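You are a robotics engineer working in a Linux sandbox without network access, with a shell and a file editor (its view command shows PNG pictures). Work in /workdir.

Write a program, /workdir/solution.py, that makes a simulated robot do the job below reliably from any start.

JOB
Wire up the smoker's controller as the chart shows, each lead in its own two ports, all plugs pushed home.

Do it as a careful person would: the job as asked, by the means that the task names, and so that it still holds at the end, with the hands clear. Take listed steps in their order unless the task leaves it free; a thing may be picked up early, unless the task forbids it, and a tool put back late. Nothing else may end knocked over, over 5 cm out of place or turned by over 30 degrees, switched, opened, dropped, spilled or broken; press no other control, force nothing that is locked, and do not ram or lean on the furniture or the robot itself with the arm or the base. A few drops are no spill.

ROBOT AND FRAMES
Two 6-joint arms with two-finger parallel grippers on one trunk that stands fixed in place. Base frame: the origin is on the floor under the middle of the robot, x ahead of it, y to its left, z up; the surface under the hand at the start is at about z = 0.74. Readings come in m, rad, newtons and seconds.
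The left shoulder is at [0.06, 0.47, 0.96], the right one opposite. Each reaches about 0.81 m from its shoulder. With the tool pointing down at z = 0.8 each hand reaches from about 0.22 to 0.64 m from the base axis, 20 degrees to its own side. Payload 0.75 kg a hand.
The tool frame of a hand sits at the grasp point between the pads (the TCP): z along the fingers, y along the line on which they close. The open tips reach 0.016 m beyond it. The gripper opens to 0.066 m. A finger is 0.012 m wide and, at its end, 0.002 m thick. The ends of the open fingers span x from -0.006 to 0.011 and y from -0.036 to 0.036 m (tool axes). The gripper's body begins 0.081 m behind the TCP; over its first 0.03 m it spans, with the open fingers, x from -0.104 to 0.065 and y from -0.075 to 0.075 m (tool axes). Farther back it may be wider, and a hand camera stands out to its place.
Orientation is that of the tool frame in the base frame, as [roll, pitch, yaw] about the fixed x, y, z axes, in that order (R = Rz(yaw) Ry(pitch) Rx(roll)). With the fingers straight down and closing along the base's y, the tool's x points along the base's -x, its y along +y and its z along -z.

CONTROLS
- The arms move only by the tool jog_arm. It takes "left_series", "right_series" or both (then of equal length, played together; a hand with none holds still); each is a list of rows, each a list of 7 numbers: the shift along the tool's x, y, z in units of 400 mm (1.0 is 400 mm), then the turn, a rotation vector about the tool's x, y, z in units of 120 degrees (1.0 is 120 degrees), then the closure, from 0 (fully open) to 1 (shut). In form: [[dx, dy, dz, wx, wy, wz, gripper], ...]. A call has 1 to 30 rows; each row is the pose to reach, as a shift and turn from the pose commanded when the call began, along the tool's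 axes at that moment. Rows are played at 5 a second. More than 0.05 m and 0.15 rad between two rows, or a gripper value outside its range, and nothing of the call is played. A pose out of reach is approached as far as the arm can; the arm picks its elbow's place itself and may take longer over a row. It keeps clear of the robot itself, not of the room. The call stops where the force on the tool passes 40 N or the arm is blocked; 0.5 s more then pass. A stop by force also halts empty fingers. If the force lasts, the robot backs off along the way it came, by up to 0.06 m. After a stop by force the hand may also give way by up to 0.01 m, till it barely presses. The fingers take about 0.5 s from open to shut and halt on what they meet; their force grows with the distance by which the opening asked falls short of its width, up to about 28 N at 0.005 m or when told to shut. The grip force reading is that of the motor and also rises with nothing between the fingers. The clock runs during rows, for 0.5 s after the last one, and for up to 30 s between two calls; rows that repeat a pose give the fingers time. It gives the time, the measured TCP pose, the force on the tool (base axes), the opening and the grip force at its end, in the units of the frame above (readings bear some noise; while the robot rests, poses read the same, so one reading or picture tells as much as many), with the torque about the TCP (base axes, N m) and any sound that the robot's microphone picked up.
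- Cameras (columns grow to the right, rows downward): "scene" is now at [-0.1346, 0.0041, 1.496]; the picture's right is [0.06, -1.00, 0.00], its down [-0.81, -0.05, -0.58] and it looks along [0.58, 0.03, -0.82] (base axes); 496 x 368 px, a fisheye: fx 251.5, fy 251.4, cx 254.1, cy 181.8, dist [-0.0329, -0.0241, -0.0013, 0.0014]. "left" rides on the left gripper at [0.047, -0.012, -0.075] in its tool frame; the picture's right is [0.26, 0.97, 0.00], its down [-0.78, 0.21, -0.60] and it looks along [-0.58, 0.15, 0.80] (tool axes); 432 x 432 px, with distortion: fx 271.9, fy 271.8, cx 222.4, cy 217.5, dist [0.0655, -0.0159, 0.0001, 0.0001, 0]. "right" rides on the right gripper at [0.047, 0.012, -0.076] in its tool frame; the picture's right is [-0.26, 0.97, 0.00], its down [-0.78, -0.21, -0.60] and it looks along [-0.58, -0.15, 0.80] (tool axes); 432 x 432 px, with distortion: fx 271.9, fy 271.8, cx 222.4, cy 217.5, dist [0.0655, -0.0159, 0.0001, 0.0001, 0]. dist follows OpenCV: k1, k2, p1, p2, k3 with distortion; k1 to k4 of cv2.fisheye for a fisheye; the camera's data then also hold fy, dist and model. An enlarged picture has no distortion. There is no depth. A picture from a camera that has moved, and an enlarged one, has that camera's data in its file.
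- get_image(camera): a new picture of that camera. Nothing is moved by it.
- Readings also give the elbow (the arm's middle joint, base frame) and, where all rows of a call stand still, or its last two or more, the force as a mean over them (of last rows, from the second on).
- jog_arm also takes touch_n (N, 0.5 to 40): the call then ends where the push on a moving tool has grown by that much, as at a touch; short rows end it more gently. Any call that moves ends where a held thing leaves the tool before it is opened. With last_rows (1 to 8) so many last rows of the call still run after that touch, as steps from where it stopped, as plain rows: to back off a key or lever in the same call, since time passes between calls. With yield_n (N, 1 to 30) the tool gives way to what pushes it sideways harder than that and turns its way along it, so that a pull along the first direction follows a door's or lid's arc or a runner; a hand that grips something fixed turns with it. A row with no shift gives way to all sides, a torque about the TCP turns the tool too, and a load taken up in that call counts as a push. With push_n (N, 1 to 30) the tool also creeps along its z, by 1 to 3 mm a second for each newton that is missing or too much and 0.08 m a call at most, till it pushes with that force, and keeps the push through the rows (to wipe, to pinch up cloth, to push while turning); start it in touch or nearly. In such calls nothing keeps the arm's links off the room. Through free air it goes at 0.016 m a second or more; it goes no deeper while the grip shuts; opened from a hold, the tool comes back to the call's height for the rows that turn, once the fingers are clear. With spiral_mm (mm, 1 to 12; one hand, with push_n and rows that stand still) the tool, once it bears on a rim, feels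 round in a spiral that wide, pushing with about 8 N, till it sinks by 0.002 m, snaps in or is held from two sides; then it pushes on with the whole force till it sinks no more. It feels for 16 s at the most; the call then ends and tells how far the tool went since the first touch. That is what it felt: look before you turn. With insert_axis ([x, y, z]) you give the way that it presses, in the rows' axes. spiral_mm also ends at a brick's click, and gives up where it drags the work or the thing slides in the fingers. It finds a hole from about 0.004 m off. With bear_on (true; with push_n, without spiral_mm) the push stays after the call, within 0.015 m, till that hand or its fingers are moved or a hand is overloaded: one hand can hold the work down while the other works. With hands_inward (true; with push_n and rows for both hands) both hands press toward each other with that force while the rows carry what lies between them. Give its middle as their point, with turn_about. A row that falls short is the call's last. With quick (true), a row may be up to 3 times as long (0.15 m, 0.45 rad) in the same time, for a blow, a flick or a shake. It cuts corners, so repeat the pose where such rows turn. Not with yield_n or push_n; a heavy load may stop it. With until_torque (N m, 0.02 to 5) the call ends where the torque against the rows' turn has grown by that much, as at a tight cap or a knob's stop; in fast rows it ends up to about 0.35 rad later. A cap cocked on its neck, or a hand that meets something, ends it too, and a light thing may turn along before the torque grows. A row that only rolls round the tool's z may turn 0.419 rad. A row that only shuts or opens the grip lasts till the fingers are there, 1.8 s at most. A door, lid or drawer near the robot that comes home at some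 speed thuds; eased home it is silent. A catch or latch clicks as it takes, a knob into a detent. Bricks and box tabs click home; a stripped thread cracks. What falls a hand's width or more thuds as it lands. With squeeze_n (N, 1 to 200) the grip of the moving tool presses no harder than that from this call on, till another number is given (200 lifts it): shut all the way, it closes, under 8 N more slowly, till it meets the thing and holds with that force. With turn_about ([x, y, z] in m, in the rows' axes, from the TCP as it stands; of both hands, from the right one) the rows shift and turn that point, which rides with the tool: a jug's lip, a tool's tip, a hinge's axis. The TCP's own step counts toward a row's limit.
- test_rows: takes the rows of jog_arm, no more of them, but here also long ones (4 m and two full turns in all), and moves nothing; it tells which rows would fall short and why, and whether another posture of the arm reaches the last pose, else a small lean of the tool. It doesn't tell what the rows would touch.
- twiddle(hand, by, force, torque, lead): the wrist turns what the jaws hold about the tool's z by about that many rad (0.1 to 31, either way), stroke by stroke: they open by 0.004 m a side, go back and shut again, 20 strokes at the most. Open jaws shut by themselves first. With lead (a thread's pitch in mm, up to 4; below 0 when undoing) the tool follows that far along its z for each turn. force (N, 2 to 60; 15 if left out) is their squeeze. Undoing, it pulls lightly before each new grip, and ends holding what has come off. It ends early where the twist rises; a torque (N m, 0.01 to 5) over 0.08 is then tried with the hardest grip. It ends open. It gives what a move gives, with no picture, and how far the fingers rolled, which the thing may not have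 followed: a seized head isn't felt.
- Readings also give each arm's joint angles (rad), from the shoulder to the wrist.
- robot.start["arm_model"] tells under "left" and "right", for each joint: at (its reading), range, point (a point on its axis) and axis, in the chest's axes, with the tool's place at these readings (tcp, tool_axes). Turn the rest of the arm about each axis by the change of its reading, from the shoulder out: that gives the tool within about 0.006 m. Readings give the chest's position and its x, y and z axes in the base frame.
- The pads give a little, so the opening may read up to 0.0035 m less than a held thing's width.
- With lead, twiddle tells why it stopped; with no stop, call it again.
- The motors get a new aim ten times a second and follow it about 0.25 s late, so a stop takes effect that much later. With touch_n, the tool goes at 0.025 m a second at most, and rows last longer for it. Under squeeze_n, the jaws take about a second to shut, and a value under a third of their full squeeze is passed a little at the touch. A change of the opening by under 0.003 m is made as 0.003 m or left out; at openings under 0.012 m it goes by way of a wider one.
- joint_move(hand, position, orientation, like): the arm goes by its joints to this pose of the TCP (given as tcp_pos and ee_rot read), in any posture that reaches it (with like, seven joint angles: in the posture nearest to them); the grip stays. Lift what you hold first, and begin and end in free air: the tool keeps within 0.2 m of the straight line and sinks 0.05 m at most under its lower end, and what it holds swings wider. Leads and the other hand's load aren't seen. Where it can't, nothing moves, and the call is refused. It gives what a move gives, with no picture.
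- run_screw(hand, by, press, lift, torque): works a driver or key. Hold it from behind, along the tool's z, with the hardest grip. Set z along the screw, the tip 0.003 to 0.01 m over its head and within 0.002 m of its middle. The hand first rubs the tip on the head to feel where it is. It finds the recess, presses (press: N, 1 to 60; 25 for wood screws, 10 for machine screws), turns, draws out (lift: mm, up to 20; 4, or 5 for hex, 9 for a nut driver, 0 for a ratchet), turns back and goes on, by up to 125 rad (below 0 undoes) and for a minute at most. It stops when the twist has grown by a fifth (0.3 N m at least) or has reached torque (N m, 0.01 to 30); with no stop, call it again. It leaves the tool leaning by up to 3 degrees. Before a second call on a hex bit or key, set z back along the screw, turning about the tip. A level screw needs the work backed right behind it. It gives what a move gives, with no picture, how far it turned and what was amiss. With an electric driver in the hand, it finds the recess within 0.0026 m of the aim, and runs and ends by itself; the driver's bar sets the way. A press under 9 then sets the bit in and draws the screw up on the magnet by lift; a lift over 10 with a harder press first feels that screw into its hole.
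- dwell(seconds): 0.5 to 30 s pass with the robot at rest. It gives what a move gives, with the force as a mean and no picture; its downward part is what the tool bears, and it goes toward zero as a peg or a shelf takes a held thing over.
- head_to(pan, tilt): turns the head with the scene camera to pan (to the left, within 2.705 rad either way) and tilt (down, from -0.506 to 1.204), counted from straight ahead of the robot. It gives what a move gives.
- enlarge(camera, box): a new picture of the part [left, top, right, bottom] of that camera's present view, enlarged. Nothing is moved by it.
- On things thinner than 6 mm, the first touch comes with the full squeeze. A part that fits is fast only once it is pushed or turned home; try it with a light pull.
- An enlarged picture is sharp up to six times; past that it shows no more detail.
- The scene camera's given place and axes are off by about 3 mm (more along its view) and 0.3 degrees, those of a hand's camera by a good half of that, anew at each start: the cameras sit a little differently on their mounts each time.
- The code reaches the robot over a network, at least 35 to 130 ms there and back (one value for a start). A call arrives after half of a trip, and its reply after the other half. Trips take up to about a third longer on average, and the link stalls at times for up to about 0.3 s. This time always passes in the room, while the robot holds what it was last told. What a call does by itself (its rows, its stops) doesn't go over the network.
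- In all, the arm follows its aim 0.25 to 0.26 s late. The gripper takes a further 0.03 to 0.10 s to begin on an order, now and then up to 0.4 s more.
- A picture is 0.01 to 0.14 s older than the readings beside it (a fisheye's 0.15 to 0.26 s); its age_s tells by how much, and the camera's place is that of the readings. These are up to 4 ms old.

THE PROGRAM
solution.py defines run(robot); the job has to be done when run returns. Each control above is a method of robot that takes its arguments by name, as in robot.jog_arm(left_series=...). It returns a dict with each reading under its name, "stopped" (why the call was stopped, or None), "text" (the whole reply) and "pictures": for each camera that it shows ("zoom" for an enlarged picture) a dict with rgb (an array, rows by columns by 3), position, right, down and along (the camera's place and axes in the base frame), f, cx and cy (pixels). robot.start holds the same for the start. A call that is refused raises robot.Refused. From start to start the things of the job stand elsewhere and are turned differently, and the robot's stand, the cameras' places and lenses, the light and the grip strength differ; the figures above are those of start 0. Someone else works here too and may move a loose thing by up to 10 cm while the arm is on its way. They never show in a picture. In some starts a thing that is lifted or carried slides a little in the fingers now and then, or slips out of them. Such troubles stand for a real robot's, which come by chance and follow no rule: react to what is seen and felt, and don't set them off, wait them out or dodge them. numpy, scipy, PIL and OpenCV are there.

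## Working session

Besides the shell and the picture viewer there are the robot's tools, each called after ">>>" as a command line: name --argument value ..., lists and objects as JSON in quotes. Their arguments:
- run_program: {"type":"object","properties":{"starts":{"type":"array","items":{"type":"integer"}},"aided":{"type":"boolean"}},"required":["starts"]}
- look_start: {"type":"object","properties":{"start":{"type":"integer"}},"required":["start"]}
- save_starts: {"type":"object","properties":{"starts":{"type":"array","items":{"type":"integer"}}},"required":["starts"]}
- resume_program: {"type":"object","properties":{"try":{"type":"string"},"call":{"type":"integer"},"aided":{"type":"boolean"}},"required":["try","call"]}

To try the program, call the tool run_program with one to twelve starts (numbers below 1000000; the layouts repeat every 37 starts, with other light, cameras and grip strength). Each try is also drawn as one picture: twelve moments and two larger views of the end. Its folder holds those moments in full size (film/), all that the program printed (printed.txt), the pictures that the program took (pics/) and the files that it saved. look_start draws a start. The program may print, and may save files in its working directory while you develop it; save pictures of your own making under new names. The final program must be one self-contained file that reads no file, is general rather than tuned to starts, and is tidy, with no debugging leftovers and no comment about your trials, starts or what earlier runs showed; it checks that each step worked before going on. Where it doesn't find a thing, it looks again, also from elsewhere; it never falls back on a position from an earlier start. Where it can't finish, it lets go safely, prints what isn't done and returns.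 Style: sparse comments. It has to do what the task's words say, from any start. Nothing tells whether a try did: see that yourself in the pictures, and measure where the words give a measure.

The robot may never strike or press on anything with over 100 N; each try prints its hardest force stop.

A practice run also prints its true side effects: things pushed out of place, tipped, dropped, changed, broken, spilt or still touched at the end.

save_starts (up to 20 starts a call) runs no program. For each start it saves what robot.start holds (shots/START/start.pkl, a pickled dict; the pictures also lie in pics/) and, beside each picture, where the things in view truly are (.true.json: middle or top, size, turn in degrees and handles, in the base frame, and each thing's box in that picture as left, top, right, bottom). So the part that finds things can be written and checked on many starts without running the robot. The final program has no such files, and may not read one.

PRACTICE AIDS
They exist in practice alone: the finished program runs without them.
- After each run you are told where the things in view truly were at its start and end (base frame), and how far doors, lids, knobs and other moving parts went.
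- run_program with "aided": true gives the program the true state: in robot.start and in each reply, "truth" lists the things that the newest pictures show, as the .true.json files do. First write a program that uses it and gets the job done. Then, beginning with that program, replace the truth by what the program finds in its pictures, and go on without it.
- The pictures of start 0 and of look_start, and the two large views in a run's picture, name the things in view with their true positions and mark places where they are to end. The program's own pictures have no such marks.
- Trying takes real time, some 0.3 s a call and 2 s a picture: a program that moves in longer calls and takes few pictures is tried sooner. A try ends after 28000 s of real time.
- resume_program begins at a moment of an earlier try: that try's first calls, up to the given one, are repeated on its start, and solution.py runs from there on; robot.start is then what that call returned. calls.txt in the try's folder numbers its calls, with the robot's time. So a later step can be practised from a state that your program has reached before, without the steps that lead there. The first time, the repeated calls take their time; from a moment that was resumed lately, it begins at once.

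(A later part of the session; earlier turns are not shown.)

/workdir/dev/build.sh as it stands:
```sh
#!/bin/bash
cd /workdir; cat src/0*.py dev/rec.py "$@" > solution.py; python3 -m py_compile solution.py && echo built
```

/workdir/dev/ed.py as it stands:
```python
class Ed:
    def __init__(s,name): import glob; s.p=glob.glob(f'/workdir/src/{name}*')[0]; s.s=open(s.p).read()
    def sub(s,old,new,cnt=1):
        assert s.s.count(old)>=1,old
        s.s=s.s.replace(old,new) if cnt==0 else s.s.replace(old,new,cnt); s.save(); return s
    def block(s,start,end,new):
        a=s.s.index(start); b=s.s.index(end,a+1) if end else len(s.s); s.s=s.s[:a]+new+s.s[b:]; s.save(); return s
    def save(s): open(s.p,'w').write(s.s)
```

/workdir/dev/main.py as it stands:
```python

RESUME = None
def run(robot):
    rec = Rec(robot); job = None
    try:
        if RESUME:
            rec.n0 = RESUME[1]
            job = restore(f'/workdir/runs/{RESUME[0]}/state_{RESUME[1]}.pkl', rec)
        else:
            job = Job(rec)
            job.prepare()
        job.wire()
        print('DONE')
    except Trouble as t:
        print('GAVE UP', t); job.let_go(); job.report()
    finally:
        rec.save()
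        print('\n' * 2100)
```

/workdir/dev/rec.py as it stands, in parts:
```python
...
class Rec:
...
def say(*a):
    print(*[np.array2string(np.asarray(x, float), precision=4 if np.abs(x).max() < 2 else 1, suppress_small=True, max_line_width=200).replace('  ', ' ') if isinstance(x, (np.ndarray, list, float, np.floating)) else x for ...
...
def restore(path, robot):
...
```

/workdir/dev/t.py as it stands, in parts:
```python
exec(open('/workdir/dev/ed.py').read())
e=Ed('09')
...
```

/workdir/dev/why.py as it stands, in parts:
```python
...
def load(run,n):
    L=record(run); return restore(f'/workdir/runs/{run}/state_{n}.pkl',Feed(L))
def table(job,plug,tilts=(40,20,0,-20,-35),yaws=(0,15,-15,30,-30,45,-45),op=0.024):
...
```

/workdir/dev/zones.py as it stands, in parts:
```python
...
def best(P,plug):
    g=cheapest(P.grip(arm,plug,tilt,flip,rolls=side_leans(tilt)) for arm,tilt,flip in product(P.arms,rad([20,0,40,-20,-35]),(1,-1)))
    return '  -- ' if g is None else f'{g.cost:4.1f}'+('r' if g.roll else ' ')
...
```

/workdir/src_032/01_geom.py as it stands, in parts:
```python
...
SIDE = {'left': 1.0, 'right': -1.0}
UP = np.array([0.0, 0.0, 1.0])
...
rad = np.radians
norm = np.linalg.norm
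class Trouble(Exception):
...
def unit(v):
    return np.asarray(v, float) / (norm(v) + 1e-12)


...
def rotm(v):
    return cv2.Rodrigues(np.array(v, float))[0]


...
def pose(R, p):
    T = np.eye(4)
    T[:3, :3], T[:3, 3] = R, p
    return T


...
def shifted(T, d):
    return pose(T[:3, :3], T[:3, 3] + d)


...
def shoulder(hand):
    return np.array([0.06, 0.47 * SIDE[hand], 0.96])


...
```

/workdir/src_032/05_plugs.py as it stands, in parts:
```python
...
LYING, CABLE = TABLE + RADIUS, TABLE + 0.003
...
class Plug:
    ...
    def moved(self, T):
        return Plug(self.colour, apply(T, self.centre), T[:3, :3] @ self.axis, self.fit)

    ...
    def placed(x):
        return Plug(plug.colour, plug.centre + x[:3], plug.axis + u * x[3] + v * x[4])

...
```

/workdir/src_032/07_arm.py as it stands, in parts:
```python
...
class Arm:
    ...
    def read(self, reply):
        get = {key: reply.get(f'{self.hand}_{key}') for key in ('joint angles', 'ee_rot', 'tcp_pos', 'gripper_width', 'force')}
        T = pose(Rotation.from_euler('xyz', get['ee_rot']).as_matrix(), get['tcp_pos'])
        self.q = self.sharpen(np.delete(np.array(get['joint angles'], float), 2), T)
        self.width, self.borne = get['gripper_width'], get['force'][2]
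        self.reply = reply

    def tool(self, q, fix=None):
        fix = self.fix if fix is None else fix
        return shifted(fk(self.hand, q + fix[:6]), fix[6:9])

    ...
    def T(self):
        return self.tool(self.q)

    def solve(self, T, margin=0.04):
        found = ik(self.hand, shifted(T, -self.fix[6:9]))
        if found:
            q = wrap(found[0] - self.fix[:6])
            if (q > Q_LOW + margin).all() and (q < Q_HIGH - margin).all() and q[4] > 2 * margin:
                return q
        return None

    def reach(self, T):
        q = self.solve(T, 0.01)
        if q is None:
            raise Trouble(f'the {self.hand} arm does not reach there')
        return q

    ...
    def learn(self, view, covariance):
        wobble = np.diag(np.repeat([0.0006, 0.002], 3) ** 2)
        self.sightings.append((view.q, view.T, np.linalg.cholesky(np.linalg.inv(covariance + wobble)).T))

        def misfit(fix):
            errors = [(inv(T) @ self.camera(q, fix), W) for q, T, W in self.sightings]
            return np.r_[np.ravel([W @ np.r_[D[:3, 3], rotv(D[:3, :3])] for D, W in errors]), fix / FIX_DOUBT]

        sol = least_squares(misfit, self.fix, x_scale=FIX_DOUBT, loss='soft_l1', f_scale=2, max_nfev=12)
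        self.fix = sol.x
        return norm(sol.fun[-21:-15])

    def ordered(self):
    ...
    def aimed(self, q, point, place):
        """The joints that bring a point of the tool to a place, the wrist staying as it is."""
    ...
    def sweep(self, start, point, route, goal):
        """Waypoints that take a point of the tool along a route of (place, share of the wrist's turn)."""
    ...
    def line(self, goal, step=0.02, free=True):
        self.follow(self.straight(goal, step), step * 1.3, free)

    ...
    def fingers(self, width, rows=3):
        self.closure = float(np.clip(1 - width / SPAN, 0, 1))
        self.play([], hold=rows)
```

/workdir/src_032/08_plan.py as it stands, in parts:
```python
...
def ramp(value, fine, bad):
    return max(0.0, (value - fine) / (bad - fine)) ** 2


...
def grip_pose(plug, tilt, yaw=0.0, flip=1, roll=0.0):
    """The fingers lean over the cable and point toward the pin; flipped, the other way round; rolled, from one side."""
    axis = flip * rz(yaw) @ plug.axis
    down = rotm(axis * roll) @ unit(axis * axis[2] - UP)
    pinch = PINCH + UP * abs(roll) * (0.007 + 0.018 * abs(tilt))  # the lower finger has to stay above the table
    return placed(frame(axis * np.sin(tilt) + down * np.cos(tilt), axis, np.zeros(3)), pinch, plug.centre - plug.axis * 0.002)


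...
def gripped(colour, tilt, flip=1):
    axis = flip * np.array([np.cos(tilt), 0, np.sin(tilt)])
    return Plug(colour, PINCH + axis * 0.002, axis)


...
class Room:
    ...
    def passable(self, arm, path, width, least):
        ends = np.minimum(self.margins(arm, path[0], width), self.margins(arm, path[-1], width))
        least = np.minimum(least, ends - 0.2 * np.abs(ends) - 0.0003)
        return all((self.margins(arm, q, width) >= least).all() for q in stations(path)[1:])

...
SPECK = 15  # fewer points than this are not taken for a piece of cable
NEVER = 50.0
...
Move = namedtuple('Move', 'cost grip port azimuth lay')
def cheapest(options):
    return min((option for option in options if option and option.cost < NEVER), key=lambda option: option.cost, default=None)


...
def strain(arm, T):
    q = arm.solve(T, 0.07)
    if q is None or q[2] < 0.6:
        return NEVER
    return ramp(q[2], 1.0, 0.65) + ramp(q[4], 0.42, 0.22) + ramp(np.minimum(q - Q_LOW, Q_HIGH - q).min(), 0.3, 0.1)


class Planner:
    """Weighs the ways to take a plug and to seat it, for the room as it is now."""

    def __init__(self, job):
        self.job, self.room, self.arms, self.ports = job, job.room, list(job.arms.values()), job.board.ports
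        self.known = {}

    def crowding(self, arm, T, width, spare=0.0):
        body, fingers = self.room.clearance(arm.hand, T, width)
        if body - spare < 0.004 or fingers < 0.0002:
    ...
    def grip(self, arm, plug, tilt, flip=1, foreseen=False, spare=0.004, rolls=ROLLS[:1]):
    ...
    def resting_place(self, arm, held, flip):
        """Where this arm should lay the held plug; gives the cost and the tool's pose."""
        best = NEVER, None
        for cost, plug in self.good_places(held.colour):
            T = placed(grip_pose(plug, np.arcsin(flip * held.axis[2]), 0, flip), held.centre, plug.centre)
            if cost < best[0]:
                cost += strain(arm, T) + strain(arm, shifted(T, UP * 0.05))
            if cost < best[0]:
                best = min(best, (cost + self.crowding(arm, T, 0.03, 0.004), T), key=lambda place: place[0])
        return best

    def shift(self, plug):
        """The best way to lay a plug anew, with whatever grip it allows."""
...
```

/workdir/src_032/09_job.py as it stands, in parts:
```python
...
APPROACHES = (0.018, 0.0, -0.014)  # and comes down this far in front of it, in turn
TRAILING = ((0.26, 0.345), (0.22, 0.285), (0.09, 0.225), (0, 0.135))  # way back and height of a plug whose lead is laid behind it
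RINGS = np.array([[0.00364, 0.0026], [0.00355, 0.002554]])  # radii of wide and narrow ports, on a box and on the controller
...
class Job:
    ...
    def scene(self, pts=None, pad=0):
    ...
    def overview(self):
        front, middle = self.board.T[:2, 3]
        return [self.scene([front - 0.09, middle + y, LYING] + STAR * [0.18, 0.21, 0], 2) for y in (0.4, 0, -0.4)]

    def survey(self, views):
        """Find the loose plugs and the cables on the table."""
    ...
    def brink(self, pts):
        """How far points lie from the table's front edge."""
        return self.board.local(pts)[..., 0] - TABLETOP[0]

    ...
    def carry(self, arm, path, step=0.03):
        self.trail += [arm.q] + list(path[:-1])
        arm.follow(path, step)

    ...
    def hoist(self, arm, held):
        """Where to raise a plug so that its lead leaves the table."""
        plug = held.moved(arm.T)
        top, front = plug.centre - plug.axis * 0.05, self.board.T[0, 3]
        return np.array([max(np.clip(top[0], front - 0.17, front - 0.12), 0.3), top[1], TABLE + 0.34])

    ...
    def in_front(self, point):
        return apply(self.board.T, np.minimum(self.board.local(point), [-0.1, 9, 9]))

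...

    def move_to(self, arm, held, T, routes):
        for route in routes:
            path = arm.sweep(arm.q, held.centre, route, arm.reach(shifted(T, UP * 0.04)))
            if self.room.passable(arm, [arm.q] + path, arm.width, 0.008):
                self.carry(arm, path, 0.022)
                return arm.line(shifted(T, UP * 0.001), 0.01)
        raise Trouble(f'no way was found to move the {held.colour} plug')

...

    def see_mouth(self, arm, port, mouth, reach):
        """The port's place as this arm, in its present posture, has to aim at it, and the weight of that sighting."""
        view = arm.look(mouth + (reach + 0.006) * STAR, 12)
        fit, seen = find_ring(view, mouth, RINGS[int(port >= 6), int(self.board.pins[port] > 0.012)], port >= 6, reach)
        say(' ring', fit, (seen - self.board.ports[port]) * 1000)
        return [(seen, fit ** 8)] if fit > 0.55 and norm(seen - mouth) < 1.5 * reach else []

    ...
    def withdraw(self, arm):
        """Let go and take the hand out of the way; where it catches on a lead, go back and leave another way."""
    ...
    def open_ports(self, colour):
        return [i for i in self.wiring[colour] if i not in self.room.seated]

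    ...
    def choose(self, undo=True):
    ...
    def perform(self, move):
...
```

```bash
cd /workdir; cat > dev/trail.py <<'E'
exec(open('/workdir/dev/why.py').read().split("if __name__")[0])
def trailing_start(arm, held, T):
    plug = held.moved(T)
    for run, lean in product((1, 0.8, 0.6, 0.4), rad([0, 20, 40])):
        at = plug.centre - plug.axis * TRAILING[0][0] * run + UP * TRAILING[0][1]
        turn = pose(rotm(np.cross(unit((at - shoulder(arm.hand)) * [1, 1, 0]), UP) * lean), np.zeros(3))
        q = arm.solve(placed(turn @ T, held.centre, at))
        if q is not None and q[2] > 0.6:
            return q, run, lean
    return None, 0, 0
for s,hand,c,ax in ((91,'left',[.3939,.05],1),(92,'right',[.3686,-.05],-1),(94,'left',[.3546,.25],1),(96,'left',[.3949,.05],1),(96,'right',[.3949,-.05],-1),(97,'right',[.3557,-.05],-1)):
    n=sorted(int(f.split('_')[-1][:-4]) for f in glob.glob(f'/workdir/runs/032_start{s}/state_*'))[0]
    job=load(f'032_start{s}',n); arm=job.arms[hand]; held=gripped('red',0.0)
    plug=Plug('red',[*c,LYING],np.array([0,ax,0.])); T=placed(grip_pose(plug,0.0),held.centre,plug.centre)
    goal=arm.reach(shifted(T,UP*0.04)); print(s,hand,'front',job.board.T[0,3],'goal',goal)
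    q=goal
    for back,h in TRAILING[::-1]:
        for _ in range(5): q=arm.aimed(q,held.centre,plug.centre-plug.axis*back+UP*h)
        p=held.moved(arm.tool(q)); print('   old',p.centre,p.axis)
    q,run,lean=trailing_start(arm,held,T); p=held.moved(arm.tool(q)); print('   new',run,np.degrees(lean),p.centre,p.axis,q)
    route=[(plug.centre-plug.axis*b*run+UP*h,sh) for (b,h),sh in zip(TRAILING[1:],(0.1,0.6,1))]
    path=arm.sweep(q,held.centre,route,goal)
    for w in path[::4]: p=held.moved(arm.tool(w)); print('      ',p.centre,p.axis)
E
python3 dev/trail.py
```

```text
91 left front 0.5549500063416523 goal [ 0.8725  0.8264  1.1615  0.0608  1.1719 -0.693 ]
   old [0.3939 0.05   0.8825] [ 0.0045  0.9944 -0.1055]
   old [ 0.3939 -0.04    0.9725] [ 0.1293  0.942  -0.3096]
   old [ 0.3703 -0.1255  0.9218] [ 0.2326  0.9068 -0.3516]
   old [ 0.3552 -0.1325  0.9101] [ 0.2524  0.9062 -0.3393]
   new 0.4 40.0 [ 0.3939 -0.054   1.0925] [ 0.106   0.8336 -0.5421] [ 0.9758  0.4704  0.9162  0.0692  1.0751 -0.5912]
       [ 0.3939 -0.0487  1.0725] [ 0.0918  0.8552 -0.5101]
       [ 0.3939 -0.0033  0.9925] [ 0.0397  0.9404 -0.3377]
       [0.3939 0.041  0.905 ] [ 0.0085  0.9888 -0.1491]
       [0.3939 0.05   0.8113] [ 0.0002  0.9997 -0.0235]
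92 right front 0.49954056911380584 goal [ 0.9274  0.7878  1.2335  0.0209  1.1206 -0.5864]
   old [ 0.3686 -0.05    0.8825] [ 0.0048 -0.9935 -0.1138]
   old [0.3686 0.04   0.9725] [ 0.1246 -0.9375 -0.3248]
   old [0.3524 0.1364 0.942 ] [ 0.2311 -0.8835 -0.4075]
   old [0.338  0.1425 0.9247] [ 0.2474 -0.8872 -0.3895]
   new 0.4 40.0 [0.3686 0.054  1.0925] [ 0.1023 -0.8263 -0.5539] [ 1.028   0.4323  0.974   0.0213  1.0375 -0.4859]
       [0.3686 0.0487 1.0725] [ 0.0889 -0.8487 -0.5214]
       [0.3686 0.0033 0.9925] [ 0.04   -0.9362 -0.3493]
       [ 0.3686 -0.041   0.905 ] [ 0.0091 -0.9873 -0.1586]
       [ 0.3686 -0.05    0.8113] [ 0.0002 -0.9997 -0.0256]
94 left front 0.45621744367303657 goal [ 0.634   0.389   1.9837  0.0373  0.8023 -0.947 ]
   old [0.3546 0.25   0.8825] [ 0.0114  0.9917 -0.1277]
   old [0.3546 0.16   0.9725] [ 0.2126  0.9403 -0.2657]
   old [0.3546 0.03   1.0325] [ 0.4031  0.842  -0.3585]
   old [ 0.3546 -0.01    1.0925] [ 0.4665  0.7777 -0.4215]
   new 1 40.0 [ 0.3546 -0.01    1.0925] [ 0.1043  0.8301 -0.5478] [ 1.0077  0.2582  1.2362  0.0526  0.9826 -0.5777]
       [0.3546 0.0033 1.0725] [ 0.0917  0.8536 -0.5127]
       [0.3546 0.0733 1.0125] [ 0.07    0.9194 -0.387 ]
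       [0.3546 0.16   0.9725] [ 0.0577  0.9555 -0.2892]
       [0.3546 0.232  0.9005] [ 0.0232  0.9871 -0.1584]
       [0.3546 0.25   0.8113] [ 0.0006  0.9996 -0.0295]
96 left front 0.5541141580208298 goal [ 0.877   0.837   1.1366  0.0783  1.1693 -0.701 ]
   old [0.3949 0.05   0.8825] [ 0.0045  0.9943 -0.1065]
   old [ 0.3949 -0.04    0.9725] [ 0.1275  0.9409 -0.3138]
   old [ 0.3692 -0.1202  0.9154] [ 0.2253  0.9124 -0.3416]
   old [ 0.3544 -0.1269  0.9058] [ 0.2453  0.9111 -0.3312]
   new 0.4 40.0 [ 0.3949 -0.054   1.0925] [ 0.1062  0.8339 -0.5416] [ 0.9819  0.4844  0.8861  0.0741  1.0742 -0.5954]
       [ 0.3949 -0.0487  1.0725] [ 0.0922  0.8556 -0.5093]
       [ 0.3949 -0.0033  0.9925] [ 0.0405  0.9405 -0.3373]
       [0.3949 0.041  0.905 ] [ 0.0087  0.9887 -0.1498]
       [0.3949 0.05   0.8113] [ 0.0002  0.9997 -0.0238]
96 right front 0.5541141580208298 goal [ 0.9159  0.8575  1.1059 -0.0415  1.1885 -0.6816]
   old [ 0.3949 -0.05    0.8825] [ 0.0044 -0.9945 -0.1051]
   old [0.3949 0.04   0.9725] [ 0.1268 -0.9406 -0.315 ]
   old [0.3652 0.1127 0.9038] [ 0.2191 -0.9217 -0.32  ]
   old [0.3507 0.1193 0.896 ] [ 0.2397 -0.9195 -0.3115]
   new 0.4 40.0 [0.3949 0.054  1.0925] [ 0.1062 -0.8339 -0.5416] [ 1.0199  0.5142  0.8453 -0.0459  1.0944 -0.5769]
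       [0.3949 0.0487 1.0725] [ 0.0921 -0.8558 -0.5091]
       [0.3949 0.0033 0.9925] [ 0.0401 -0.9411 -0.3358]
       [ 0.3949 -0.041   0.905 ] [ 0.0085 -0.9889 -0.1483]
       [ 0.3949 -0.05    0.8113] [ 0.0002 -0.9997 -0.0234]
97 right front 0.4556247943488357 goal [ 0.969   0.7504  1.3107  0.0089  1.058  -0.547 ]
   old [ 0.3557 -0.05    0.8825] [ 0.005  -0.9926 -0.1216]
   old [0.3557 0.04   0.9725] [ 0.1209 -0.9338 -0.3368]
   old [0.3468 0.1499 0.9706] [ 0.235  -0.8507 -0.4702]
   old [0.333  0.1558 0.9449] [ 0.247  -0.8612 -0.4442]
   new 0.6 40.0 [0.3557 0.106  1.0925] [ 0.0951 -0.8148 -0.5718] [ 1.1083  0.6371  0.6293 -0.0042  1.1547 -0.4071]
       [0.3557 0.098  1.0725] [ 0.0817 -0.8421 -0.5331]
       [0.3557 0.043  1.0025] [ 0.0433 -0.9278 -0.3707]
       [ 0.3557 -0.023   0.9275] [ 0.016  -0.9785 -0.2054]
       [ 0.3557 -0.05    0.835 ] [ 0.0011 -0.9984 -0.057 ]
```

```bash
cd /workdir; sed -i 's/rad(\[0, 20, 40\])/rad([0, 20, 40, 55])/; s/for w in path\[::4\]/for w in path[::6]/; s/print(.   old.,p.centre,p.axis)/pass/' dev/trail.py; python3 dev/trail.py; ls runs/032_start96/state_* runs/032_start91/state_* | tr '\n' ' '; grep -m1 survey runs/032_start96/printed.txt;  grep -m1 survey runs/032_start91/printed.txt
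```

```text
91 left front 0.5549500063416523 goal [ 0.8725  0.8264  1.1615  0.0608  1.1719 -0.693 ]
   new 0.6 55.0 [ 0.3939 -0.106   1.0925] [ 0.185   0.6808 -0.7087] [ 1.0179  0.4771  1.039   0.0755  0.6838 -0.5544]
       [ 0.3939 -0.098   1.0725] [ 0.166   0.7151 -0.6791]
       [ 0.3939 -0.004   0.9725] [ 0.0506  0.9273 -0.3709]
       [0.3939 0.05   0.835 ] [ 0.001   0.9988 -0.0491]
92 right front 0.49954056911380584 goal [ 0.9274  0.7878  1.2335  0.0209  1.1206 -0.5864]
   new 0.8 55.0 [0.3686 0.158  1.0925] [ 0.1688 -0.6565 -0.7352] [ 1.103   0.6865  0.6738  0.022   0.8216 -0.4112]
       [0.3686 0.1473 1.0725] [ 0.15   -0.698  -0.7002]
       [0.3686 0.0428 0.9845] [ 0.0617 -0.9028 -0.4255]
       [ 0.3686 -0.05    0.8825] [ 0.0048 -0.9935 -0.1138]
94 left front 0.45621744367303657 goal [ 0.634   0.389   1.9837  0.0373  0.8023 -0.947 ]
   new 1 40.0 [ 0.3546 -0.01    1.0925] [ 0.1043  0.8301 -0.5478] [ 1.0077  0.2582  1.2362  0.0526  0.9826 -0.5777]
       [0.3546 0.0033 1.0725] [ 0.0917  0.8536 -0.5127]
       [0.3546 0.1167 0.9925] [ 0.0675  0.9393 -0.3364]
       [0.3546 0.232  0.9005] [ 0.0232  0.9871 -0.1584]
96 left front 0.5541141580208298 goal [ 0.877   0.837   1.1366  0.0783  1.1693 -0.701 ]
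   new 0.6 55.0 [ 0.3949 -0.106   1.0925] [ 0.1853  0.6813 -0.7082] [ 1.0239  0.4922  1.0072  0.071   0.6836 -0.5508]
       [ 0.3949 -0.098   1.0725] [ 0.1665  0.7157 -0.6783]
       [ 0.3949 -0.004   0.9725] [ 0.0507  0.9275 -0.3705]
       [0.3949 0.05   0.835 ] [ 0.001   0.9988 -0.0495]
96 right front 0.5541141580208298 goal [ 0.9159  0.8575  1.1059 -0.0415  1.1885 -0.6816]
   new 0.6 55.0 [0.3949 0.106  1.0925] [ 0.1853 -0.6813 -0.7082] [ 1.0615  0.5185  0.9724 -0.0485  0.7012 -0.533 ]
       [0.3949 0.098  1.0725] [ 0.1664 -0.7159 -0.6781]
       [0.3949 0.004  0.9725] [ 0.0501 -0.9281 -0.3689]
       [ 0.3949 -0.05    0.835 ] [ 0.0009 -0.9988 -0.0488]
97 right front 0.4556247943488357 goal [ 0.969   0.7504  1.3107  0.0089  1.058  -0.547 ]
   new 0.8 55.0 [0.3557 0.158  1.0925] [ 0.1643 -0.651  -0.7411] [ 1.1422  0.6342  0.7709 -0.0127  0.7542 -0.3663]
       [0.3557 0.1473 1.0725] [ 0.1473 -0.6918 -0.7069]
       [0.3557 0.0428 0.9845] [ 0.0637 -0.8974 -0.4366]
       [ 0.3557 -0.05    0.8825] [ 0.005  -0.9926 -0.1216]
runs/032_start91/state_132.pkl runs/032_start91/state_169.pkl runs/032_start91/state_203.pkl runs/032_start91/state_238.pkl runs/032_start91/state_274.pkl runs/032_start91/state_320.pkl runs/032_start91/state_342.pkl runs/032_start91/state_380.pkl runs/032_start91/state_419.pkl runs/032_start91/state_457.pkl runs/032_start91/state_485.pkl runs/032_start91/state_522.pkl runs/032_start91/state_560.pkl runs/032_start91/state_60.pkl runs/032_start91/state_94.pkl runs/032_start96/state_123.pkl runs/032_start96/state_158.pkl runs/032_start96/state_196.pkl runs/032_start96/state_243.pkl runs/032_start96/state_277.pkl runs/032_start96/state_314.pkl runs/032_start96/state_348.pkl runs/032_start96/state_376.pkl runs/032_start96/state_419.pkl runs/032_start96/state_460.pkl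 runs/032_start96/state_503.pkl runs/032_start96/state_539.pkl runs/032_start96/state_57.pkl runs/032_start96/state_577.pkl runs/032_start96/state_92.pkl survey red1:0.408/-0.032/-96/0.93,0.431/0.299/90/0.92 ora0:0.483/-0.264/96/0.91,0.538/-0.594/-78/0.89 yel1:0.468/0.253/90/0.91,0.467/-0.081/-90/0.90 gre0:0.441/-0.330/90/0.91,0.459/-0.665/-84/0.89 blu0:0.390/-0.210/90/0.93,0.390/-0.545/-90/0.92 pur0:0.358/0.353/114/0.91,0.494/0.050/-66/0.91
survey red0:0.504/0.054/-84/0.88,0.473/0.386/96/0.88 ora0:0.420/-0.404/-90/0.93,0.411/-0.070/90/0.92 yel1:0.335/-0.060/-108/0.95,0.437/0.257/72/0.93 gre0:0.360/-0.172/90/0.93,0.377/-0.506/-84/0.93 blu1:0.431/-0.139/90/0.93,0.437/-0.473/-90/0.90 pur0:0.383/-0.005/-96/0.93,0.399/0.329/84/0.93
```

```bash
cd /workdir; python3 - <<'E'
exec(open('dev/ed.py').read())
e=Ed('08')
e.sub('''class Planner:
    """Weighs''','''def trailing(arm, held, T):
    """The joints that hold a plug aloft, back from a pose on the table, and the share of the full way back they reach."""
    plug = held.moved(T)
    for run, lean in product((1, 0.8, 0.6, 0.4), rad([0, 30, 60])):
        turn = pose(rotm(np.cross(UP, plug.axis) * lean), np.zeros(3))
        q = arm.solve(placed(turn @ T, held.centre, plug.centre - plug.axis * 0.26 * run + UP * 0.345))
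        if q is not None and q[2] > 0.6 and np.abs(q - arm.solve(T)).max() < 1.6:
            return q, run
    return None, 0


class Planner:
    """Weighs''')
e.sub('''                cost += strain(arm, T) + strain(arm, shifted(T, UP * 0.05))
            if cost < best[0]:
''','''                cost += strain(arm, T) + strain(arm, shifted(T, UP * 0.05))
            if cost < best[0] and len(self.job.open_ports(held.colour)) == 2:
                run = trailing(arm, held, T)[1]
                cost += 2 * (1 - run) if run else NEVER
            if cost < best[0]:
''')
e=Ed('09')
e.sub('''TRAILING = ((0.26, 0.345), (0.22, 0.285), (0.09, 0.225), (0, 0.135))  # way back and height of a plug whose lead is laid behind it''',
'''TRAILING = ((0.22, 0.285, 0.1), (0.09, 0.225, 0.6), (0, 0.135, 1))  # way back, height and wrist's turn as a lead is laid out''')
e.block('    def move_to(self','    def see_mouth','''    def lower(self, arm, held, T, paths):
        """Carry a plug to a pose on the table by the first of these paths that is free."""
        for path in paths:
            if self.room.passable(arm, [arm.q] + path, arm.width, 0.008):
                self.carry(arm, path, 0.022)
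                return arm.line(shifted(T, UP * 0.001), 0.01)
        raise Trouble(f'no way was found to move the {held.colour} plug')

    def set_down(self, arm, held, flip):
        """Lay a plug where it can be taken well; a loose lead is lifted clear, and let go only well on the table."""
        cost, T = Planner(self).resting_place(arm, held, flip)
        if cost >= NEVER:
            raise Trouble(f'no place was found for the {held.colour} plug')
        plug, here, goal = held.moved(T), held.moved(arm.T).centre, arm.reach(shifted(T, UP * 0.04))
        say(' set down', cost, plug.centre, plug.axis)
        if len(self.open_ports(held.colour)) == 1:
            middle = self.in_front((here + plug.centre) * [0.5, 0.5, 0] + UP * max(here[2], LYING + 0.05))
            self.lower(arm, held, T, (arm.sweep(arm.q, held.centre, [(middle + UP * lift, share)], goal)
                                      for lift in (0, 0.04, 0.08) for share in (0.5, 0.1, 0.9)))
        else:
            high, run = trailing(arm, held, T)
            route = [(plug.centre - plug.axis * back * run + UP * height, share) for back, height, share in TRAILING]
            descent = arm.sweep(high, held.centre, route, goal)
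            for _ in range(3):
                self.lower(arm, held, T, (arm.sweep(arm.q, held.centre, [(self.hoist(arm, held), share)], high) + descent
                                          for share in (0.5, 0.1, 0.9)))
                self.trail = []
                self.survey(self.overview())
                say(' brink', run, np.sort(self.brink(self.strands[held.colour]))[SPECK:SPECK + 1])
                if np.sum(self.brink(self.strands[held.colour]) < 0.065) < SPECK:
                    break
        arm.fingers(0.03)
        self.shifts.append(plug)

''')
E
cat > dev/exp_shift.py <<'E'

RESUME = ('032_start96', 57)
def run(robot):
    rec = Rec(robot); rec.n0 = RESUME[1]
    job = restore(f'/workdir/runs/{RESUME[0]}/state_{RESUME[1]}.pkl', rec)
    fresh = Planner.fresh
    try:
        for k in range(12):
            giver = ('right', 'left')[k % 2]
            Planner.fresh = lambda s, arm, colour: NEVER if arm.hand == giver else 0.0
            job.survey(job.overview())
            P = Planner(job); P.arms = list(job.arms.values()); moves = []
            for c, plugs in job.loose.items():
                for plug in plugs:
                    if plug.fit < 0.8 or plug.centre[1] * SIDE[giver] < 0.1: continue
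                    for tilt, flip in product(rad([0, 20]), (1, -1)):
                        g = P.grip(job.arms[giver], plug, tilt, flip)
                        if g.cost < 5:
                            moves.append(Move(g.cost + 2 * job.covered[c] + P.resting_place(g.arm, gripped(c, tilt, flip), flip)[0], g, None, None, None))
            m = cheapest(moves)
            if not m: print('none', giver); continue
            try: job.perform(m)
            except job.mishaps as t: print('Trying again', t); job.failures.append(m)
            job.withdraw(m.grip.arm)
        job.survey(job.overview())
    finally:
        rec.save(); print('\n' * 2100)
E
dev/build.sh dev/exp_shift.py; cat runs/032_start96/calls.txt | sed -n 54,60p
```

```text
built
54 73.6 s jog_arm
55 74.4 s jog_arm
56 74.5 s get_image
57 78.2 s jog_arm
58 81.0 s enlarge
59 81.1 s enlarge
60 81.2 s enlarge
```

>>> resume_program --try "032_start96" --call 57

```text
start 96: the program ran to its end; ended at 752 s after 339 calls; force stops 0; side effects: none; picture: runs/033_start96/film.png
truly, at the start (base frame, m): red lead middle [0.419, 0.132, 0.743]; red plug middle [0.429, 0.297, 0.747], turned 4.0 degrees; red plug middle [0.406, -0.033, 0.747], turned 4.0 degrees; orange lead middle [0.509, -0.427, 0.743]; orange plug middle [0.481, -0.263, 0.747], turned 20.0 degrees; purple lead middle [0.422, 0.2, 0.744]; purple plug middle [0.355, 0.352, 0.747], turned -156.0 degrees; purple plug middle [0.491, 0.05, 0.748], turned 16.0 degrees; yellow lead middle [0.465, 0.085, 0.743]; yellow plug middle [0.465, 0.253, 0.747], turned 16.0 degrees; yellow plug middle [0.465, -0.083, 0.747], turned 3.0 degrees; green lead middle [0.449, -0.494, 0.743]; green plug middle [0.439, -0.327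, 0.747], turned 7.0 degrees; green plug middle [0.458, -0.662, 0.747], turned 10.0 degrees; blue lead middle [0.39, -0.376, 0.743]; blue plug middle [0.389, -0.21, 0.747], turned 3.0 degrees
truly, at the end (base frame, m): red lead middle [0.359, -0.031, 0.751]; red plug middle [0.388, 0.107, 0.748], turned -73.0 degrees; red plug middle [0.401, -0.192, 0.747], turned -155.0 degrees; orange lead middle [0.372, -0.138, 0.752]; purple lead middle [0.4, 0.037, 0.758]; purple plug middle [0.392, -0.065, 0.751], turned -98.0 degrees; yellow lead middle [0.312, -0.11, 0.747]; yellow plug middle [0.389, 0.0, 0.748], turned 180.0 degrees; yellow plug middle [0.372, -0.175, 0.752], turned 97.0 degrees; green lead middle [0.477, -0.139, 0.751]; green plug middle [0.488, -0.296, 0.748], turned 149.0 degrees; blue lead middle [0.383, -0.379, 0.743]; blue plug middle [0.39, -0.545, 0.748], turned 172.0 degrees
386/-0.213/84/0.92,0.391/-0.549/-84/0.91 pur1:0.404/-0.058/0/0.84,0.510/0.060/-66/0.73
 brink 0.6 [0.141]
survey red4:0.394/0.109/18/0.90,0.404/-0.194/-66/0.65 ora3:0.368/-0.005/120/0.95,0.462/-0.165/84/0.89 yel2:0.392/-0.001/90/0.92,0.377/-0.176/-6/0.92 gre0:0.427/0.014/138/0.95,0.491/-0.294/-120/0.86 blu0:0.386/-0.213/84/0.92,0.391/-0.549/-84/0.91 pur1:0.514/0.055/-66/0.92,0.398/-0.064/-6/0.86
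```

```bash
cd /workdir; grep -E "MOVE|set down|brink|Trying|none" runs/033_start96/printed.txt | cut -c1-150; python3 dev/stats2.py shift 033 2>&1 | head
```

```text
MOVE 60 right orange [ 0.5381 -0.594 ] port None [20. 0. 0. 0.] -1 
 set down 0.2944 [ 0.3949 -0.1   0.7475] [-0.0083 -1.   0.  ]
 brink 1 [0.0805]
MOVE 87 left purple [0.3571 0.354 ] port None [20. 0. 0. 0.] -1 
 set down 5.8 [0.4249 0.05  0.7475] [-0.003 1.   0.  ]
 brink 0.8 [0.1313]
MOVE 111 right orange [ 0.4011 -0.112 ] port None [20. 0. 0. 0.] -1 
 set down 0.5829 [ 0.3949 -0.1   0.7475] [ 0.0046 -1.   0.  ]
 brink 1 [0.0795]
MOVE 135 left red [0.4321 0.299 ] port None [20. 0. 0. 0.] -1 
 set down 5.7 [ 0.3949 -0.   0.7475] [-0.2223 0.975  0.  ]
 brink 0.6 [0.0044]
 brink 0.6 [0.0075]
 brink 0.6 [0.0075]
MOVE 173 right orange [ 0.4031 -0.112 ] port None [20. 0. 0. 0.] -1 
 set down 3.1 [0.3949 0.05  0.7475] [-0.2047 -0.9788 0.  ]
 brink 0.4 [0.0661]
MOVE 197 left orange [0.4941 0.303 ] port None [20. 0. 0. 0.] -1 
 set down 6.6 [ 0.3949 -0.05  0.7475] [-0.2237 0.9747 0.  ]
 brink 0.4 [0.0047]
 brink 0.4 [0.0327]
 brink 0.4 [0.0367]
MOVE 235 right green [ 0.4411 -0.33 ] port None [20. 0. 0. 0.] -1 
 set down 5.1 [0.3949 0.05  0.7475] [-0.1955 -0.9807 0.  ]
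 brink 0.4 [0.0842]
MOVE 261 left yellow [0.5041 0.244 ] port None [20. 0. 0. 0.] -1 
 set down 11.2 [ 0.3949 -0.   0.7475] [-0.2034 0.9791 0.  ]
 brink 0.6 [0.0145]
 brink 0.6 [0.0064]
 brink 0.6 [0.0075]
MOVE 298 right purple [ 0.4231 -0.279 ] port None [20. 0. 0. 0.] -1 
 set down 9.5 [ 0.4549 -0.   0.7475] [ 0.0001 -1.   0.  ]
 brink 0.4 [0.0752]
MOVE 323 left purple [0.4371 0.2  ] port None [20. 0. 0. 0.] -1 
 set down 9. [ 0.4549 -0.   0.7475] [-0.0458 0.9989 0.0005]
 brink 0.4 [0.1812]
MOVE 348 right purple [ 0.4801 -0.269 ] port None [ 20. -15.  0.  0.] -1 
 set down 9.5 [ 0.4549 -0.   0.7475] [ 0.0031 -1.   0.  ]
 brink 0.4 [0.1055]
MOVE 372 left green [0.5101 0.165 ] port None [ 0. 45. 0. 0.] 1 
 set down 13.3 [ 0.3949 -0.   0.7475] [-0.1826 0.9832 0.  ]
 brink 0.6 [0.141]
```

View /workdir/runs/033_start96/film.png

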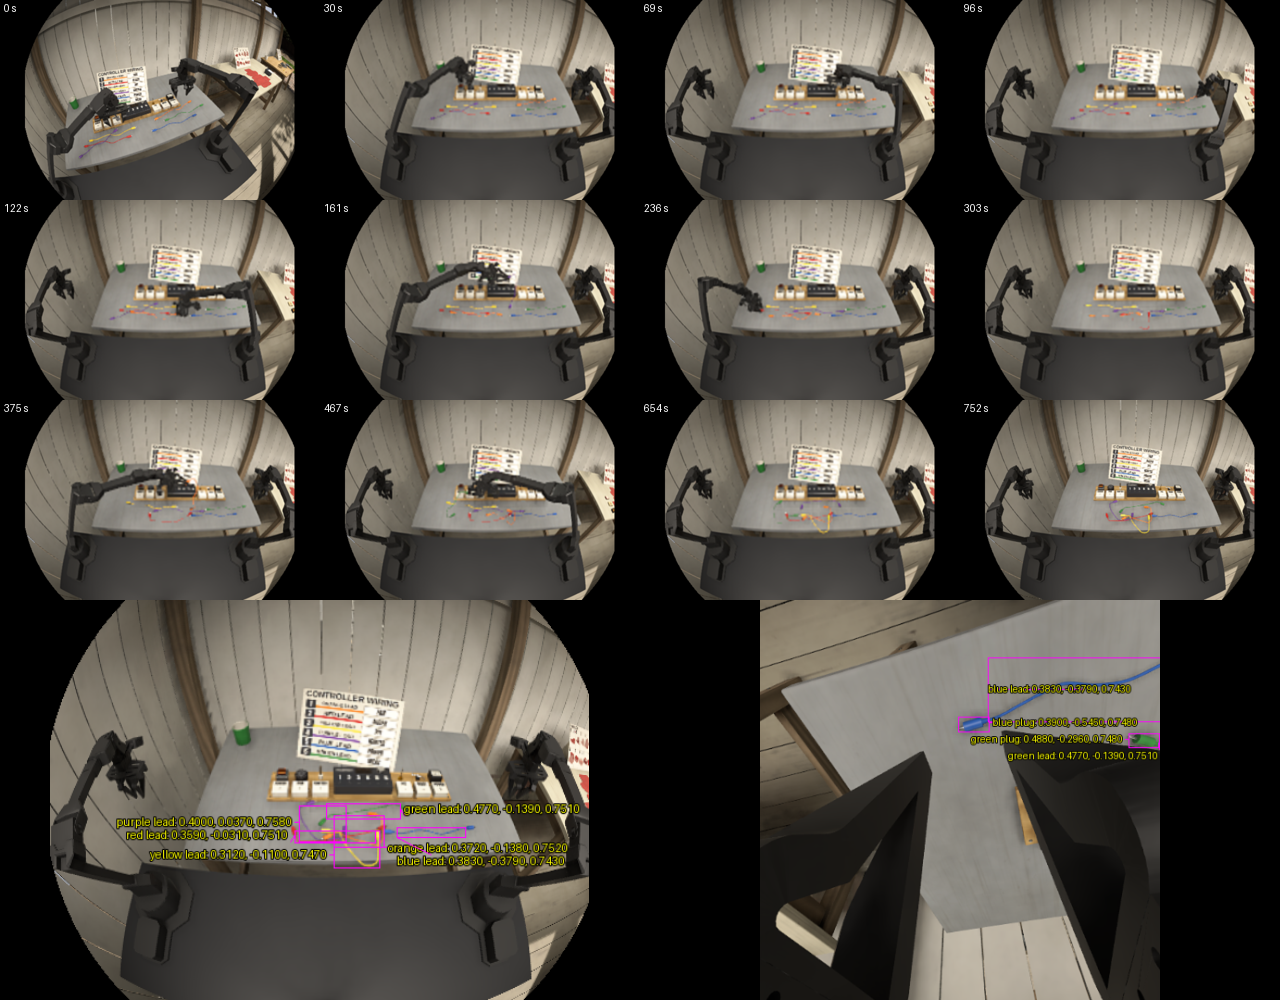

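```bash
cd /workdir; cat dev/pick.py | head -40; python3 - <<'E'
import re
L=[l.rstrip() for l in open('/workdir/runs/033_start96/printed.txt') if l.strip()]
c=None
for i,l in enumerate(L):
    if l.startswith('MOVE'): c=l.split()[3][:3]; print(l[:70])
    if 'set down' in l: print(l)
    if 'brink' in l: print('   ',[t for t in L[i-1].split() if t.startswith(c)], l)
E
```

```text
"""pick.py cols size run:idx,idx run:idx ... (idx may be 'bN' = last hand picture before call N)"""
import sys,pickle,glob,cv2,numpy as np
sys.path.insert(0,'/workdir/dev'); from mont import mont
ims,lab=[],[]
for a in sys.argv[3:]:
    run,sel=a.split(':'); r,s=run.split('_'); L=pickle.load(open(f'/workdir/runs/{r}_start{s}/log.pkl','rb'))
    for t in sel.split(','):
        if t[0]=='b': idx=[max(i for i in range(1,min(int(t[1:]),len(L))) if L[i][2]['pictures'] and L[i][1]['camera']!='scene')]
        elif t[0]=='s': idx=[i for i in range(1,min(int(t[1:-1])+1,len(L))) if L[i][2]['pictures'] and L[i][1]['camera']=='scene'][-3:]; idx=[idx['lmr'.index(t[-1])]]
        elif '-' in t: x,y=map(int,t.split('-')); idx=[i for i in range(x,min(y+1,len(L))) if L[i][2]['pictures'] and L[i][1]['camera']!='scene']
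        else: idx=[int(t)]
        for i in idx: ims.append((255*(cv2.imdecode(list(L[i][2]['pictures'].values())[0]['rgb'],1)[...,::-1]/255.)**0.8).astype(np.uint8)); lab.append(f'{s}:{i}')
mont(ims,int(sys.argv[1]),int(sys.argv[2]),labels=lab); print(len(ims))
MOVE 60 right orange [ 0.5381 -0.594 ] port None [20. 0. 0. 0.] -1
 set down 0.2944 [ 0.3949 -0.1   0.7475] [-0.0083 -1.   0.  ]
    ['ora0:0.418/0.214/78/0.92']  brink 1 [0.0805]
MOVE 87 left purple [0.3571 0.354 ] port None [20. 0. 0. 0.] -1
 set down 5.8 [0.4249 0.05  0.7475] [-0.003 1.   0.  ]
    ['pur0:0.422/-0.278/-90/0.92']  brink 0.8 [0.1313]
MOVE 111 right orange [ 0.4011 -0.112 ] port None [20. 0. 0. 0.] -1
 set down 0.5829 [ 0.3949 -0.1   0.7475] [ 0.0046 -1.   0.  ]
    ['ora0:0.384/0.220/90/0.95']  brink 1 [0.0795]
MOVE 135 left red [0.4321 0.299 ] port None [20. 0. 0. 0.] -1
 set down 5.7 [ 0.3949 -0.   0.7475] [-0.2223 0.975  0.  ]
    ['red1:0.400/-0.176/0/0.90']  brink 0.6 [0.0044]
    ['red0:0.407/-0.185/-24/0.90']  brink 0.6 [0.0075]
    ['red0:0.407/-0.180/-6/0.91']  brink 0.6 [0.0075]
MOVE 173 right orange [ 0.4031 -0.112 ] port None [20. 0. 0. 0.] -1
 set down 3.1 [0.3949 0.05  0.7475] [-0.2047 -0.9788 0.  ]
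    ['ora0:0.502/0.288/24/0.89']  brink 0.4 [0.0661]
MOVE 197 left orange [0.4941 0.303 ] port None [20. 0. 0. 0.] -1
 set down 6.6 [ 0.3949 -0.05  0.7475] [-0.2237 0.9747 0.  ]
    ['ora0:0.334/-0.257/12/0.94']  brink 0.4 [0.0047]
    ['ora0:0.429/-0.171/72/0.92']  brink 0.4 [0.0327]
    ['ora0:0.430/-0.181/72/0.91']  brink 0.4 [0.0367]
MOVE 235 right green [ 0.4411 -0.33 ] port None [20. 0. 0. 0.] -1
 set down 5.1 [0.3949 0.05  0.7475] [-0.1955 -0.9807 0.  ]
    ['gre1:0.510/0.148/-48/0.92']  brink 0.4 [0.0842]
MOVE 261 left yellow [0.5041 0.244 ] port None [20. 0. 0. 0.] -1
 set down 11.2 [ 0.3949 -0.   0.7475] [-0.2034 0.9791 0.  ]
    ['yel0:0.414/-0.166/6/0.91']  brink 0.6 [0.0145]
    ['yel0:0.403/-0.152/-12/0.89']  brink 0.6 [0.0064]
    ['yel1:0.378/-0.173/-6/0.91']  brink 0.6 [0.0075]
MOVE 298 right purple [ 0.4231 -0.279 ] port None [20. 0. 0. 0.] -1
 set down 9.5 [ 0.4549 -0.   0.7475] [ 0.0001 -1.   0.  ]
    ['pur0:0.434/0.195/-18/0.93']  brink 0.4 [0.0752]
MOVE 323 left purple [0.4371 0.2  ] port None [20. 0. 0. 0.] -1
 set down 9. [ 0.4549 -0.   0.7475] [-0.0458 0.9989 0.0005]
    ['pur0:0.479/-0.260/180/0.92']  brink 0.4 [0.1812]
MOVE 348 right purple [ 0.4801 -0.269 ] port None [ 20. -15.  0.  0.] 
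 set down 9.5 [ 0.4549 -0.   0.7475] [ 0.0031 -1.   0.  ]
    ['pur0:0.519/0.051/-90/0.90']  brink 0.4 [0.1055]
MOVE 372 left green [0.5101 0.165 ] port None [ 0. 45. 0. 0.] 1
 set down 13.3 [ 0.3949 -0.   0.7475] [-0.1826 0.9832 0.  ]
    ['gre1:0.490/-0.293/-138/0.91']  brink 0.6 [0.141]
```

```bash
cd /workdir; python3 - <<'E'
exec(open('dev/ed.py').read())
e=Ed('08')
e.sub("product((1, 0.8, 0.6, 0.4), rad([0, 30, 60]))","product((1, 0.9, 0.8, 0.7, 0.6), rad([0, 30, 60]))")
e.sub('''                run = trailing(arm, held, T)[1]
                cost += 2 * (1 - run) if run else NEVER
''','''                cost += ramp(trailing(arm, held, T)[1], 0.88, 0.78)
''')
e=Ed('07')
e.sub("        self.reply = reply\n","        self.reply = reply  # dev\n")
e.sub("        self.fix = sol.x\n        return norm(sol.fun[-21:-15])\n","        self.fix = sol.x\n")
E
grep -n "learn(" src/*.py; cat > dev/chk_shift.py <<'E'
exec(open('/workdir/dev/why.py').read().split("if __name__")[0])
def say(*a): pass
for s,a,b in ((91,457,485),(92,None,546),(93,None,467),(94,None,69),(96,348,376),(96,460,503),(97,None,449)):
    ns=sorted(int(f.split('_')[-1][:-4]) for f in glob.glob(f'/workdir/runs/032_start{s}/state_*'))
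    if a is None: a=max(n for n in ns if n<b)
    b=ns[ns.index(a)+1]
    job=load(f'032_start{s}',a); nxt=load(f'032_start{s}',b)
    L=job.robot.L
    idx=[i for i in range(a,b) if L[i][0]=='enlarge' and L[i][1]['camera']=='scene']
    first=min(i for i in range(a+1,b) if L[i][0]=='jog_arm'); idx=[i for i in idx if i<first][-3:]
    views=[]
    for i in idx: job.robot.i=i; views.append(job.scene(np.array([[0.4,0,0.74]]),2))
    job.survey(views); t=time.time(); m=job.choose(); t=time.time()-t
    g=m.grip; out=f'{s} {a} {t:.1f}s {g.arm.hand} {g.plug.colour} {g.plug.centre} tilt {np.degrees(g.tilt):.0f} flip {g.flip} cost {m.cost:.1f} port {m.port}'
    if m.port is None:
        held=gripped(g.plug.colour,g.tilt,g.flip); c,T=Planner(job).resting_place(g.arm,held,g.flip); p=held.moved(T)
        out+=f' -> {c:.1f} {p.centre} {p.axis} run {trailing(g.arm,held,T)[1]}'
    print(out)
E
python3 dev/chk_shift.py
```

```text
src/07_arm.py:76:    def learn(self, view, covariance):
src/09_job.py:100:                arm.learn(view, covariance)
91 457 0.8s right purple [ 0.411  -0.03    0.7475] tilt 20 flip -1 cost 5.2 port None -> 2.0 [ 0.4539 -0.3     0.7475] [ 0. -1.  0.] run 1
92 540 0.8s right orange [ 0.4365 -0.361   0.7475] tilt 0 flip 1 cost 4.2 port None -> 1.2 [ 0.3386 -0.1     0.7475] [ 0. -1.  0.] run 1
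93 461 1.1s right orange [ 0.4515 -0.023   0.7475] tilt 0 flip 1 cost 6.0 port None -> 0.5 [ 0.3379 -0.1     0.7475] [ 0. -1.  0.] run 1
94 60 4.2s left purple [ 0.2922 -0.032   0.7475] tilt 32 flip 1 cost 3.8 port 2
96 348 1.4s left yellow [0.4671 0.253  0.7475] tilt 20 flip -1 cost 3.8 port None -> 0.5 [0.3949 0.05   0.7475] [0. 1. 0.] run 0.9
96 460 0.9s right orange [ 0.5381 -0.594   0.7475] tilt 20 flip -1 cost 4.7 port None -> 1.4 [ 0.3949 -0.05    0.7475] [ 0. -1.  0.] run 0.9
97 443 1.1s right orange [ 0.4746 -0.465   0.7475] tilt 0 flip 1 cost 3.5 port None -> 0.5 [ 0.2957 -0.1     0.7475] [-0.2079 -0.9781  0.    ] run 1
```

```bash
cd /workdir; grep -n "RESUME = " dev/main.py; dev/build.sh dev/main.py; cp -r src src_034
```

```text
2:RESUME = None
built
```

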